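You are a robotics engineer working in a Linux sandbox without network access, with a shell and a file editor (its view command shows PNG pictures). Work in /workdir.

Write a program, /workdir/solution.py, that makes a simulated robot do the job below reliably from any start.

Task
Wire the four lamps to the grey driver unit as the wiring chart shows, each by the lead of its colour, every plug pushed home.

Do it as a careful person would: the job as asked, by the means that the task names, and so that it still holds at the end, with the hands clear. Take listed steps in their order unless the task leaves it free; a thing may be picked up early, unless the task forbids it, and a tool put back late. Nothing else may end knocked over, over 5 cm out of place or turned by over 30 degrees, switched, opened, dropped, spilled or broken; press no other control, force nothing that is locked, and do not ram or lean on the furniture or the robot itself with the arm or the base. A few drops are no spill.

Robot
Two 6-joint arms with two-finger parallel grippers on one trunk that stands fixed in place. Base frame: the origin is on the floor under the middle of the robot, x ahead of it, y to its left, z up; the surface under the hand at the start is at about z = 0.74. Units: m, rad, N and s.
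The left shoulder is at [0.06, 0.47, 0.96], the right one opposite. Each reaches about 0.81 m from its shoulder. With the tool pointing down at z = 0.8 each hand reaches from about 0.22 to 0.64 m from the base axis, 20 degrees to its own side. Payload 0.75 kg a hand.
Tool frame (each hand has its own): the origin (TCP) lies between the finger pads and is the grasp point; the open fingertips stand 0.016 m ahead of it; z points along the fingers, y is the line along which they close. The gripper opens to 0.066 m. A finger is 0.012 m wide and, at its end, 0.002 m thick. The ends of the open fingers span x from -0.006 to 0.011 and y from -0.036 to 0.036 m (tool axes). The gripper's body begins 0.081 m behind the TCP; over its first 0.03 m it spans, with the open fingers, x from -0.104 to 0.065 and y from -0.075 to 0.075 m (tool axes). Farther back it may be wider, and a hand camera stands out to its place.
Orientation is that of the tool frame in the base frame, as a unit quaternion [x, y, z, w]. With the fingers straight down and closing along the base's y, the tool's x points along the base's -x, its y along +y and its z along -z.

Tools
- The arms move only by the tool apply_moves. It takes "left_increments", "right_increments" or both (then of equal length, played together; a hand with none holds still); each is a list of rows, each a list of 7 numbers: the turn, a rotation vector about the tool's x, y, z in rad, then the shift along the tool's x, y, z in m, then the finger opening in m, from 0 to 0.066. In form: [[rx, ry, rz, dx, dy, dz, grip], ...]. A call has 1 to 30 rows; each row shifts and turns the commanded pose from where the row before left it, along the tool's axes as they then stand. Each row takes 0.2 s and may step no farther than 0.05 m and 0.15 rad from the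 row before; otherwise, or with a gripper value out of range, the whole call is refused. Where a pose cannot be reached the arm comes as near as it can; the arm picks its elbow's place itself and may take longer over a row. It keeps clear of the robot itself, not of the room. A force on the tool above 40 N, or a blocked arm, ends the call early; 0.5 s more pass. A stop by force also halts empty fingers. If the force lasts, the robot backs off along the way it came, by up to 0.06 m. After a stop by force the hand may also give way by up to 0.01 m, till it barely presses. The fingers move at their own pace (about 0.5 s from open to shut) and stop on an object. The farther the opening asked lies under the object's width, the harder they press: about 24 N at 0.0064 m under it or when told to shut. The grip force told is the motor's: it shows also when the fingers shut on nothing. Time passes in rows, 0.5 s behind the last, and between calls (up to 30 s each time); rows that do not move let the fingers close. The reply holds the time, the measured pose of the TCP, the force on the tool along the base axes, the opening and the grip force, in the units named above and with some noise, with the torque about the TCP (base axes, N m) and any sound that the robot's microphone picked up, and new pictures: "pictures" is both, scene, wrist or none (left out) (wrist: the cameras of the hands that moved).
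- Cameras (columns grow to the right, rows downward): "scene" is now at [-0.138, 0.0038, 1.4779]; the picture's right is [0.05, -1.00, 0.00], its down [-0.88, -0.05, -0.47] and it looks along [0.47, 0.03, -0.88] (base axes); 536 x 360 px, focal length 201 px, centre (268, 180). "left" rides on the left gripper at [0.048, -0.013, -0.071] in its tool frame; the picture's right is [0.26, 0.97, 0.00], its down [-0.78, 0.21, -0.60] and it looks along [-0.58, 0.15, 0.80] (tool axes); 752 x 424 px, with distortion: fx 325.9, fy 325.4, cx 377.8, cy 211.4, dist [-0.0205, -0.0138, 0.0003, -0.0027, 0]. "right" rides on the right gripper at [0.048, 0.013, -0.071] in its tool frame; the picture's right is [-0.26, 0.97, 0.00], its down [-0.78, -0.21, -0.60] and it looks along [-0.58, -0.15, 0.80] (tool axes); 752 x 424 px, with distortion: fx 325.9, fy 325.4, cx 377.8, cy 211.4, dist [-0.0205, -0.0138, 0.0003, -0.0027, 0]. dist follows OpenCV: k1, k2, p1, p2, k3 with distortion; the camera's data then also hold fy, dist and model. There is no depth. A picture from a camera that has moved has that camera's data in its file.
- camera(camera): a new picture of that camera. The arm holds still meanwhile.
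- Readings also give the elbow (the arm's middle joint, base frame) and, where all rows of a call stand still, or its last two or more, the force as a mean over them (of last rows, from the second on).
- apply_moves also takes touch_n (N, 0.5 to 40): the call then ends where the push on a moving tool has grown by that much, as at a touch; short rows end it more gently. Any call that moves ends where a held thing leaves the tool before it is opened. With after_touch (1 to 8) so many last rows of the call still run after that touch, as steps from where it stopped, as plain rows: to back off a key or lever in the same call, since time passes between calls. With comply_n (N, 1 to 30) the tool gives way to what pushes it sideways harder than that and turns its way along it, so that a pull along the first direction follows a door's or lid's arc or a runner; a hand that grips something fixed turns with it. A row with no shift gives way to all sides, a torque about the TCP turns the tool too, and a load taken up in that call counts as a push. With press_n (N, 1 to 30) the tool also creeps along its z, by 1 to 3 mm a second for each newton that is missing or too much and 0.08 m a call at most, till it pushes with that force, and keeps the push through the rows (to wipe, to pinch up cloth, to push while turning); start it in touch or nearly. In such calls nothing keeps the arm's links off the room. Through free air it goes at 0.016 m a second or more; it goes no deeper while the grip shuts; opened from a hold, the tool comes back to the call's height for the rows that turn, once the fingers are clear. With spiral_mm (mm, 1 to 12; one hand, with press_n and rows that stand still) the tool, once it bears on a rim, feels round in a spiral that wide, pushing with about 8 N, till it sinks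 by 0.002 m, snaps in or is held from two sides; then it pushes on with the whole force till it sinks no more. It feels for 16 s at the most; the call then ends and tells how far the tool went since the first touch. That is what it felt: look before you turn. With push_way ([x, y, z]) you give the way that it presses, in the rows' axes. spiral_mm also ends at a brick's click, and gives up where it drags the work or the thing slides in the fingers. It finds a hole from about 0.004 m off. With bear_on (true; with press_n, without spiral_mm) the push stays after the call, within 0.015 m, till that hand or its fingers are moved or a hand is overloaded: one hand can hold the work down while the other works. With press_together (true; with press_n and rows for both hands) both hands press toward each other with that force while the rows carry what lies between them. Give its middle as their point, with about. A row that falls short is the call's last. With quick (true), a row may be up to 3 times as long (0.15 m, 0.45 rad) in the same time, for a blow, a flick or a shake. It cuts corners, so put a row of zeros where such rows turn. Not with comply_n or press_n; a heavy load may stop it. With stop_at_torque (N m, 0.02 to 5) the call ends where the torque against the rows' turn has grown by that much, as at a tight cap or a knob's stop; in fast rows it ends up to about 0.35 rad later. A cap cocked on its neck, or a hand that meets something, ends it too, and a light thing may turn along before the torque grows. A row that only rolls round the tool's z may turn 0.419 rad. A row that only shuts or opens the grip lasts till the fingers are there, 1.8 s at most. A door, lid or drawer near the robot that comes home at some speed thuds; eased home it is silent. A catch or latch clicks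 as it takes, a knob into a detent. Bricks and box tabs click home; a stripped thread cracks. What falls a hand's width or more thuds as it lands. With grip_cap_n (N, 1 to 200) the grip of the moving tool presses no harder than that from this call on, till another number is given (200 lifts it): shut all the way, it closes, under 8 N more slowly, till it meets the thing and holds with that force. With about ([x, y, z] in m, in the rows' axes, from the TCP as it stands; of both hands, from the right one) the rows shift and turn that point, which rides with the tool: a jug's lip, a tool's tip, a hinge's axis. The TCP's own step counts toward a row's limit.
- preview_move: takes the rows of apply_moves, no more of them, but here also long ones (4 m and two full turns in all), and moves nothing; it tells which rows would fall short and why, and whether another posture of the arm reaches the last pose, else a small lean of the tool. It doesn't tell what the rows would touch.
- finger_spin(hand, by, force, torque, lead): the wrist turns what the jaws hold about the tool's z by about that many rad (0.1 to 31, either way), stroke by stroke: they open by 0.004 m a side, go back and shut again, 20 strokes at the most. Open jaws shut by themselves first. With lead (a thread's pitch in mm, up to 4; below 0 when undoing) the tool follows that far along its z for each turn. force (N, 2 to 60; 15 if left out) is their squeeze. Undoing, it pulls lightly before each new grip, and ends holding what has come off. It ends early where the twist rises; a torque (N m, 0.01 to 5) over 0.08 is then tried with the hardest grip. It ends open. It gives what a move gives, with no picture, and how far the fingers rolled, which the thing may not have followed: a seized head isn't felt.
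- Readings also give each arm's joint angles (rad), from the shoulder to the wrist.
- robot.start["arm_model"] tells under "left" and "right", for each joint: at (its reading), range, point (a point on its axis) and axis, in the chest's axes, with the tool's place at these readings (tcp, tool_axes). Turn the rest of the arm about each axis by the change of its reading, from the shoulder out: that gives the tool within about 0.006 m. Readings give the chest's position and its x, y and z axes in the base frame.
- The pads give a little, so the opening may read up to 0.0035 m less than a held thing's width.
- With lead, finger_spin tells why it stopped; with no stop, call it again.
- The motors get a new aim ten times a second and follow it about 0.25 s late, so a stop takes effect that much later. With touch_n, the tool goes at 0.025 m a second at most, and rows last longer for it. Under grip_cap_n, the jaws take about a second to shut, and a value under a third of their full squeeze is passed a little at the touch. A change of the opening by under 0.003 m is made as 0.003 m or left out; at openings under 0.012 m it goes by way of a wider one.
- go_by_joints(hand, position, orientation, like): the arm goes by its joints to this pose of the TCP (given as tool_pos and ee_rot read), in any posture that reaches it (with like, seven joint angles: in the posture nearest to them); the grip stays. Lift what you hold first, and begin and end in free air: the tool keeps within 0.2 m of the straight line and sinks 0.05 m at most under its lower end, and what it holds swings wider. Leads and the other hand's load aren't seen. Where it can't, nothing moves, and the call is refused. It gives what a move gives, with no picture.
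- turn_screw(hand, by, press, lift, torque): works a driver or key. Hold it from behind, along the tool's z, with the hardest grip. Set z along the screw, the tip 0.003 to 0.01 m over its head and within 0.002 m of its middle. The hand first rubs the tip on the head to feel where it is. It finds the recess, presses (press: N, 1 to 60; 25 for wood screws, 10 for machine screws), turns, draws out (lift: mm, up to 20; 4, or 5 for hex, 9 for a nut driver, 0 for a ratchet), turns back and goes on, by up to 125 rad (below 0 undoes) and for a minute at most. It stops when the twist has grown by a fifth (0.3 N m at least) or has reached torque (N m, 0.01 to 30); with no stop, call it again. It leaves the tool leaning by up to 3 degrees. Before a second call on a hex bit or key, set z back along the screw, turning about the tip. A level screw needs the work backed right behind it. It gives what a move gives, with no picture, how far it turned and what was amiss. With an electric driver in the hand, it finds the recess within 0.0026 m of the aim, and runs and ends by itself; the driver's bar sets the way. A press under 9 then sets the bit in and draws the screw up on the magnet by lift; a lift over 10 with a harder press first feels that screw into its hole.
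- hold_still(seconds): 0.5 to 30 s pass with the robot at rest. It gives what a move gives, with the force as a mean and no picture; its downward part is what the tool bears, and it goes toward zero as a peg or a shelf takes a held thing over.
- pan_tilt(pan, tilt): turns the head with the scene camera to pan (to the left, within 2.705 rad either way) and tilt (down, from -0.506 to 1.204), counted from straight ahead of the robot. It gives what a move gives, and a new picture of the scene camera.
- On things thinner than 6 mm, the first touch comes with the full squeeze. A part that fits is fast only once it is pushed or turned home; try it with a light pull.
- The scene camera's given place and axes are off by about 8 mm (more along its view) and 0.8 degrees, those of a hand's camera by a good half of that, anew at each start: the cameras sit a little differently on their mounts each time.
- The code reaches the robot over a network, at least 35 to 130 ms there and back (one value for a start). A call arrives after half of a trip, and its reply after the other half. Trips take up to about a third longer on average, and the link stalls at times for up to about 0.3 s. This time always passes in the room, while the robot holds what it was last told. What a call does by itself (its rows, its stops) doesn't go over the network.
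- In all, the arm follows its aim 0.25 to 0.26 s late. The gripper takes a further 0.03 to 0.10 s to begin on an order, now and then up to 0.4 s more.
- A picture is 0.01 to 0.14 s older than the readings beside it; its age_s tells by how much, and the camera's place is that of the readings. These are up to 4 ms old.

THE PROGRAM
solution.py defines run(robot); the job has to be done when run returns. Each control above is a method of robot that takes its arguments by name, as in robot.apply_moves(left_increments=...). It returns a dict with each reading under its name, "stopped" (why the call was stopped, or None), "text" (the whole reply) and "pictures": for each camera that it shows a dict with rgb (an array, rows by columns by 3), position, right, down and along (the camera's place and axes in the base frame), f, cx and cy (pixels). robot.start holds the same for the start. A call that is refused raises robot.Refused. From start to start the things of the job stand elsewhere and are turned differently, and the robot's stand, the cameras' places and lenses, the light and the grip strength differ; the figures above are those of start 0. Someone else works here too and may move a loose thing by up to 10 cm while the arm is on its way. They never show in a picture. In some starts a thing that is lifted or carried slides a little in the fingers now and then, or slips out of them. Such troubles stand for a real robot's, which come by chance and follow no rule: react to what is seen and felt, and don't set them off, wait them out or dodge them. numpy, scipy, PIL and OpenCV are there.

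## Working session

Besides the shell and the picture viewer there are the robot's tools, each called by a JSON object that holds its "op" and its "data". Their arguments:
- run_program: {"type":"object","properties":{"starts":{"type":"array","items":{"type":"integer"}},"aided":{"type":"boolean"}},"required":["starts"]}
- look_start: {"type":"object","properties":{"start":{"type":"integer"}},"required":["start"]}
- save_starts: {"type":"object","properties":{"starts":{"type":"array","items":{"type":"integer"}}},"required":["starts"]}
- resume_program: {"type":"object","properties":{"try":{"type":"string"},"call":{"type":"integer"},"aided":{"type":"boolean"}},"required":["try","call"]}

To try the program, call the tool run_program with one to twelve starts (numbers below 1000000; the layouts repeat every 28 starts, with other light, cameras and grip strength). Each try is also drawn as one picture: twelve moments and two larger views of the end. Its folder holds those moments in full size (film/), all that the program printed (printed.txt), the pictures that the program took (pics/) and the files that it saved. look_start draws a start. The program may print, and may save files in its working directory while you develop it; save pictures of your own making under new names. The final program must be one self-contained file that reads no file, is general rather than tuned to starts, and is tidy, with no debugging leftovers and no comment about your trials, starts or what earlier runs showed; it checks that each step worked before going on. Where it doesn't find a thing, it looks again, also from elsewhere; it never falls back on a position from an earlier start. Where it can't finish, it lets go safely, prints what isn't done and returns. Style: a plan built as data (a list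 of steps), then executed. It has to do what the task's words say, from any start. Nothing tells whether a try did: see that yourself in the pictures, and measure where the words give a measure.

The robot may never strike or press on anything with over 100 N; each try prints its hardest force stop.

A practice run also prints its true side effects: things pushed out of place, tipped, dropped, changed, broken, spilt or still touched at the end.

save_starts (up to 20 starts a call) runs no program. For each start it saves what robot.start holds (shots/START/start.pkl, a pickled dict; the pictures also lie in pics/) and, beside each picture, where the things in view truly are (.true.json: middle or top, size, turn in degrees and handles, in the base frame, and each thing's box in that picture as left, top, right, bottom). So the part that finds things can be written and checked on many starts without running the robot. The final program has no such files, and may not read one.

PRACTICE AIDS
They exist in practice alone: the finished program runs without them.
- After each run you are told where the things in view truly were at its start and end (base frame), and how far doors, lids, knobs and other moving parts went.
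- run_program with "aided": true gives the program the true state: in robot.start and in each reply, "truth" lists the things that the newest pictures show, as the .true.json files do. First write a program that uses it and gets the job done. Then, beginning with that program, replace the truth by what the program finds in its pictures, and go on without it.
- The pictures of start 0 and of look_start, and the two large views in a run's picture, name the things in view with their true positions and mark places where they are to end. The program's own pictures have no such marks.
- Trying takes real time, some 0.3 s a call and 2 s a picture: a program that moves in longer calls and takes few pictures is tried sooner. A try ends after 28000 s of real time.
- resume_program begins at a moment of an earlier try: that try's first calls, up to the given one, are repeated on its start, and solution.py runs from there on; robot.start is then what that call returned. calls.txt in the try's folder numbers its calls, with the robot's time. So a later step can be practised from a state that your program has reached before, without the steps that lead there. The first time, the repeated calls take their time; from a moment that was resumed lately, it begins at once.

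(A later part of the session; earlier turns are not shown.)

View /workdir/v/a.png

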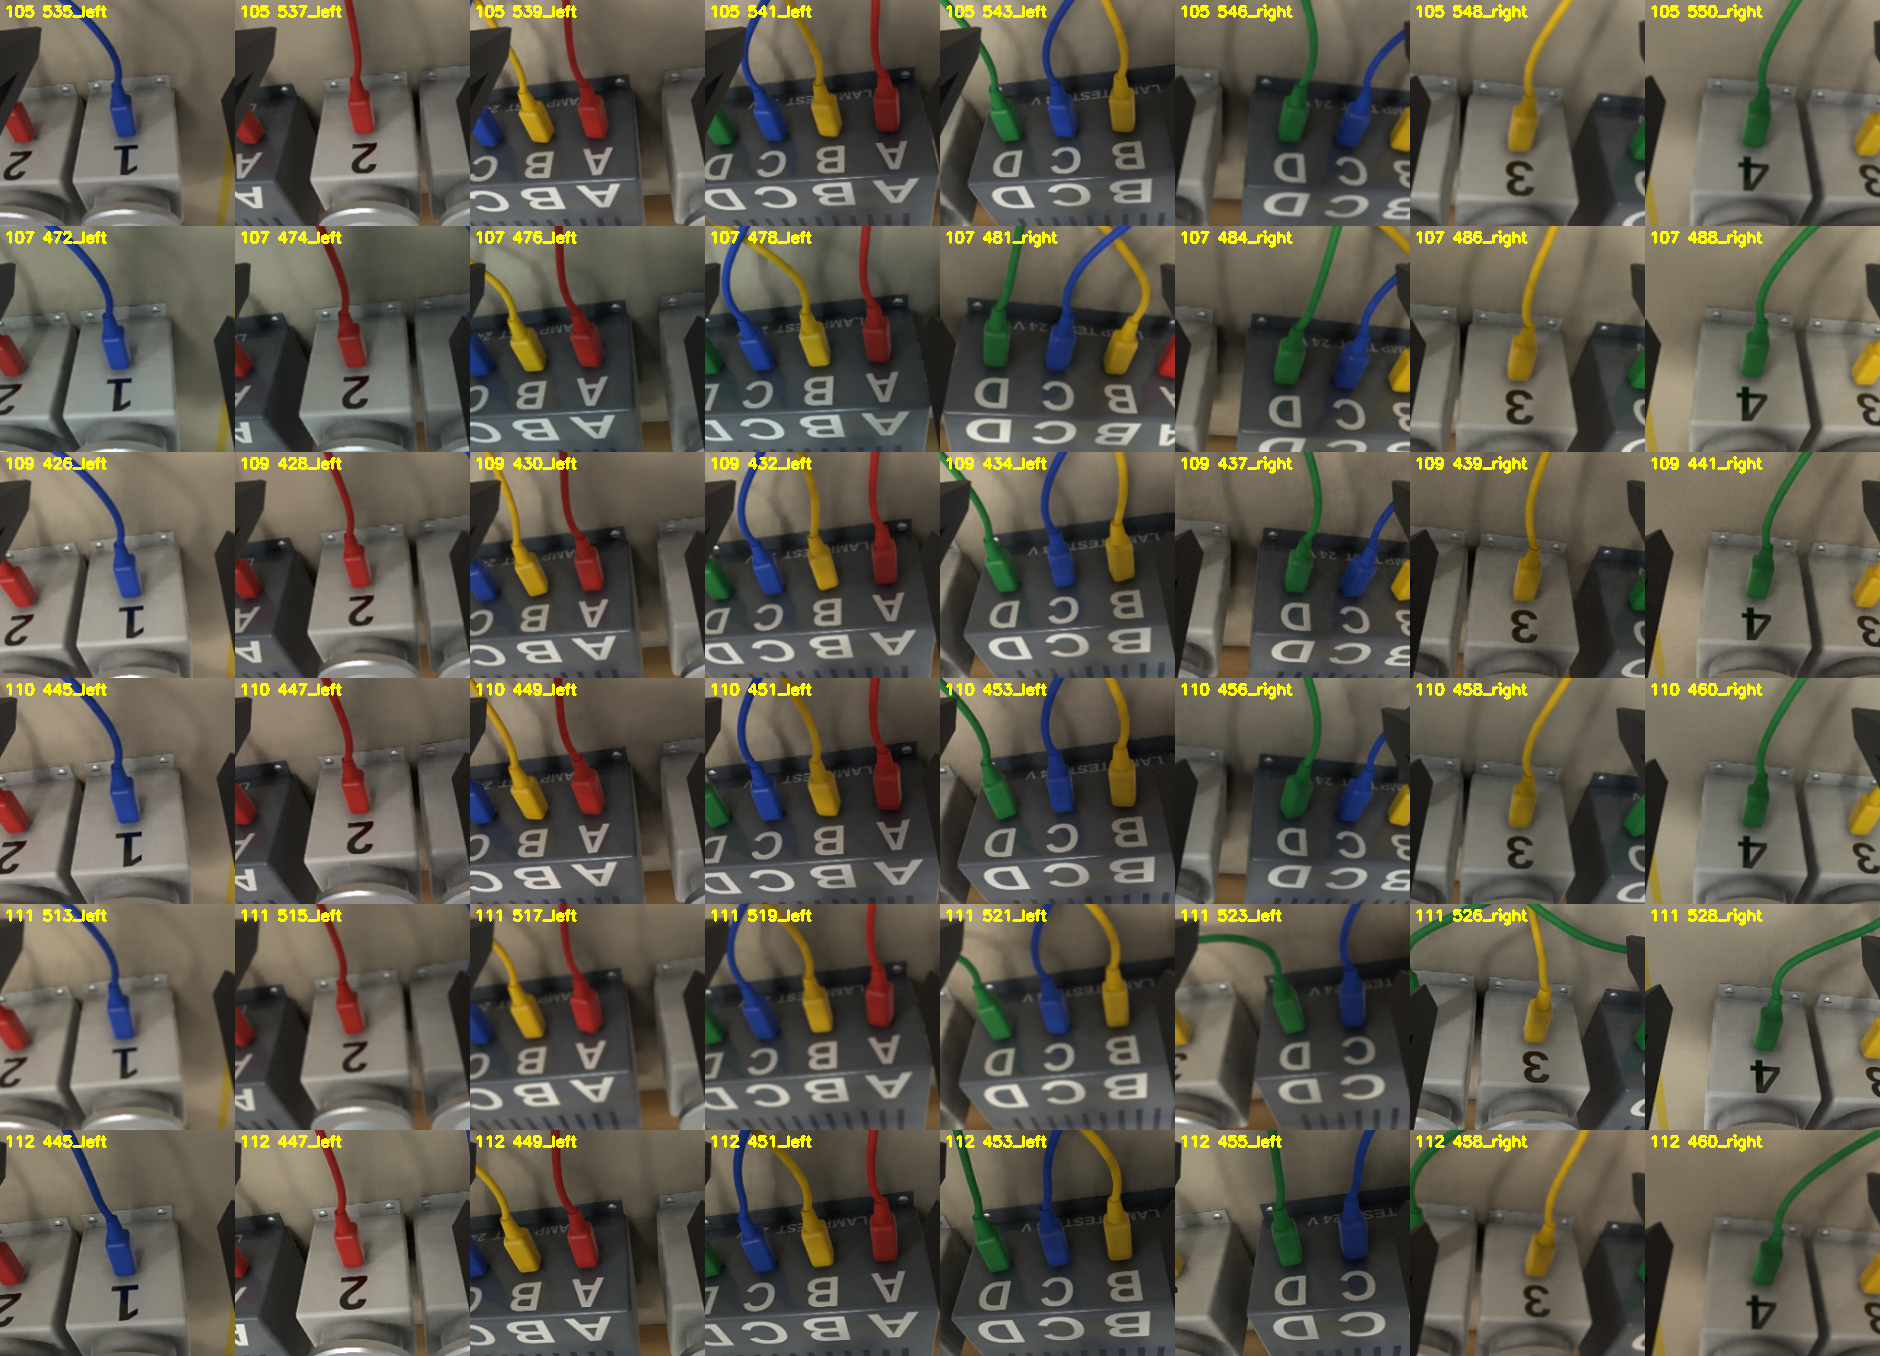

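View /workdir/v/b.png

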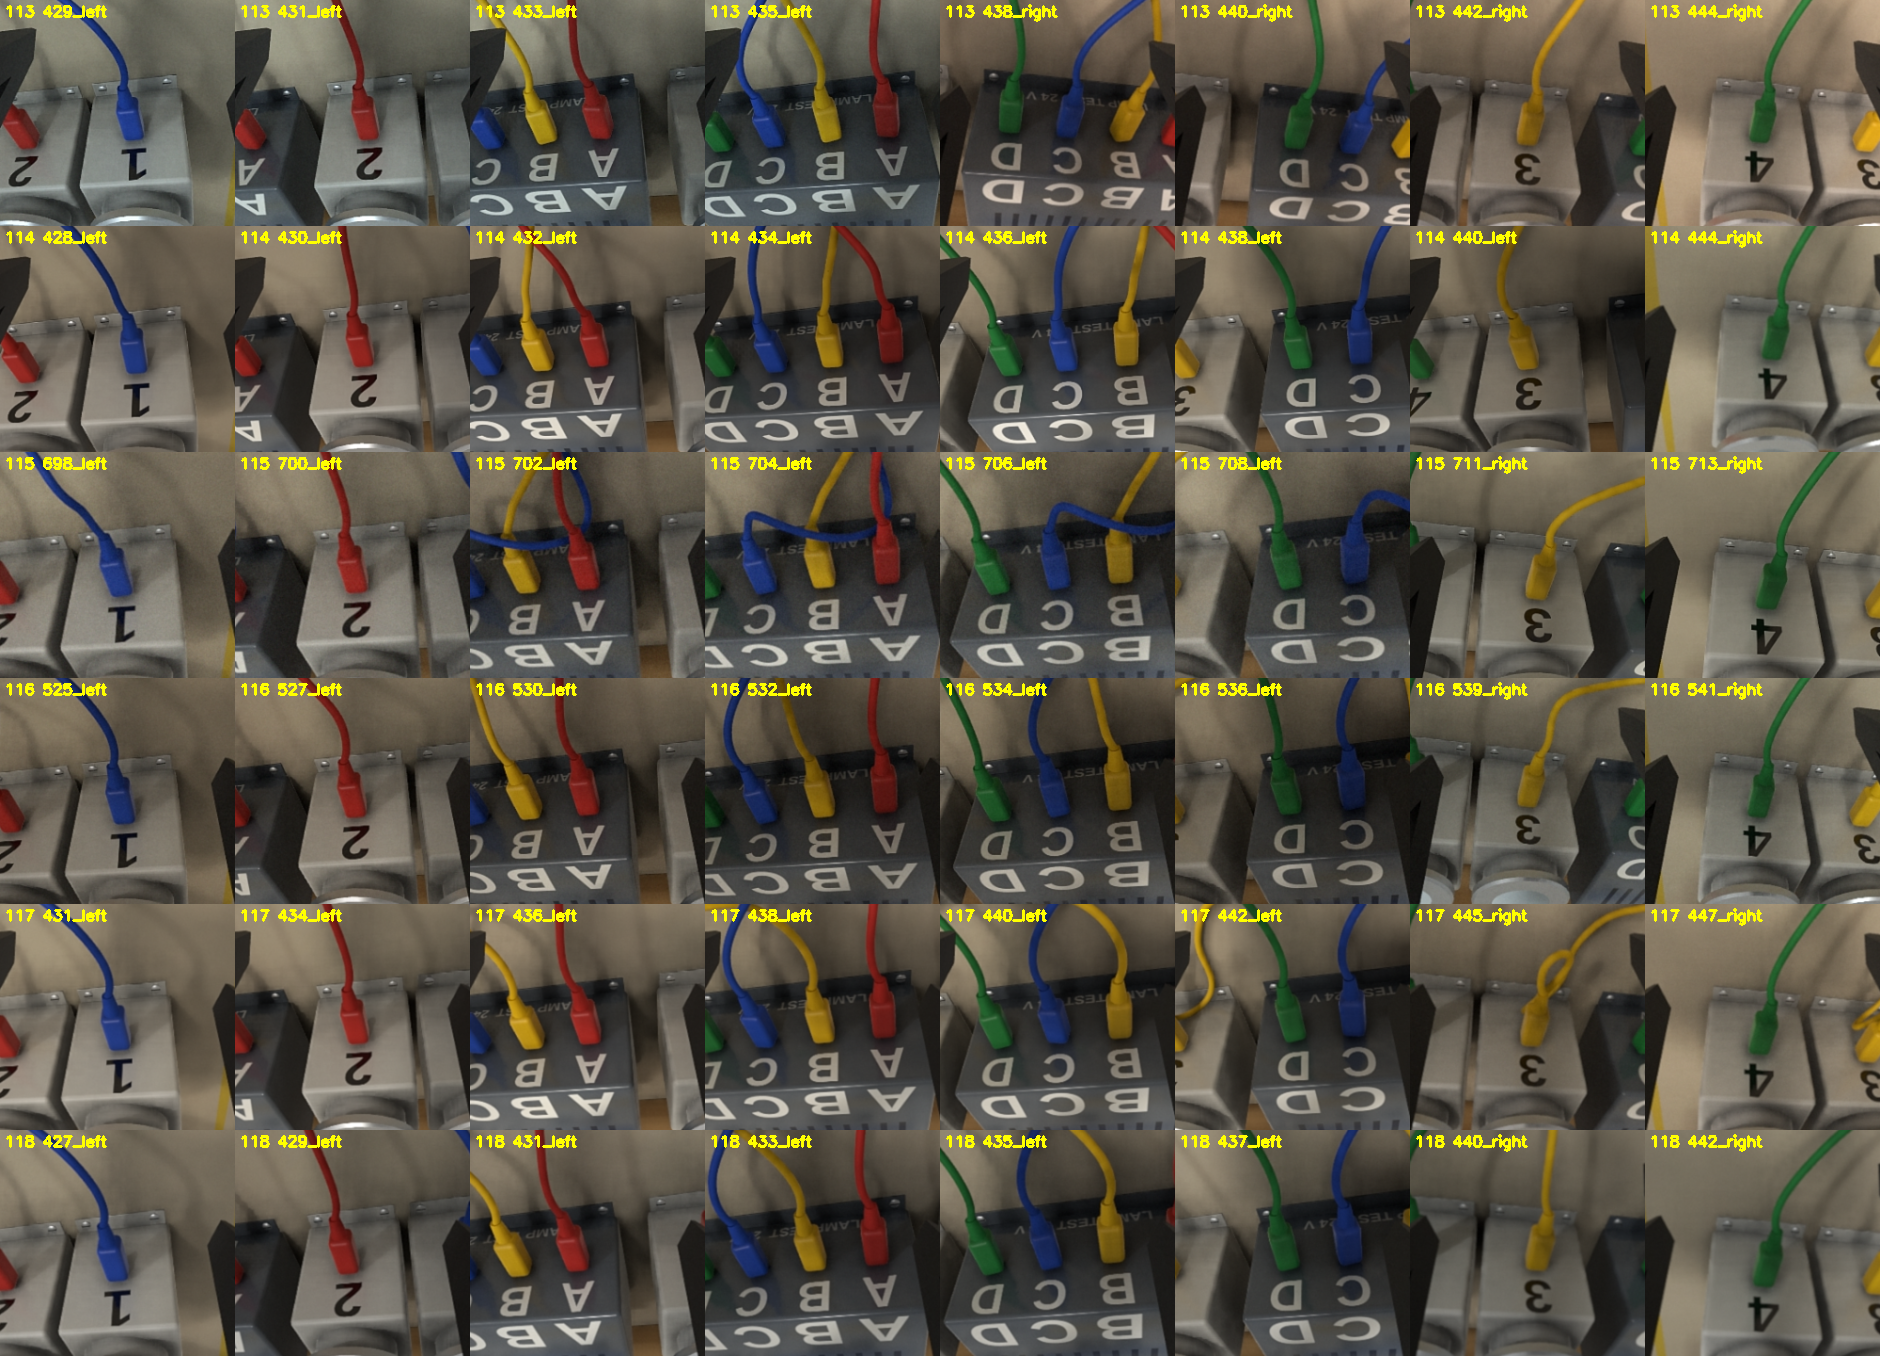

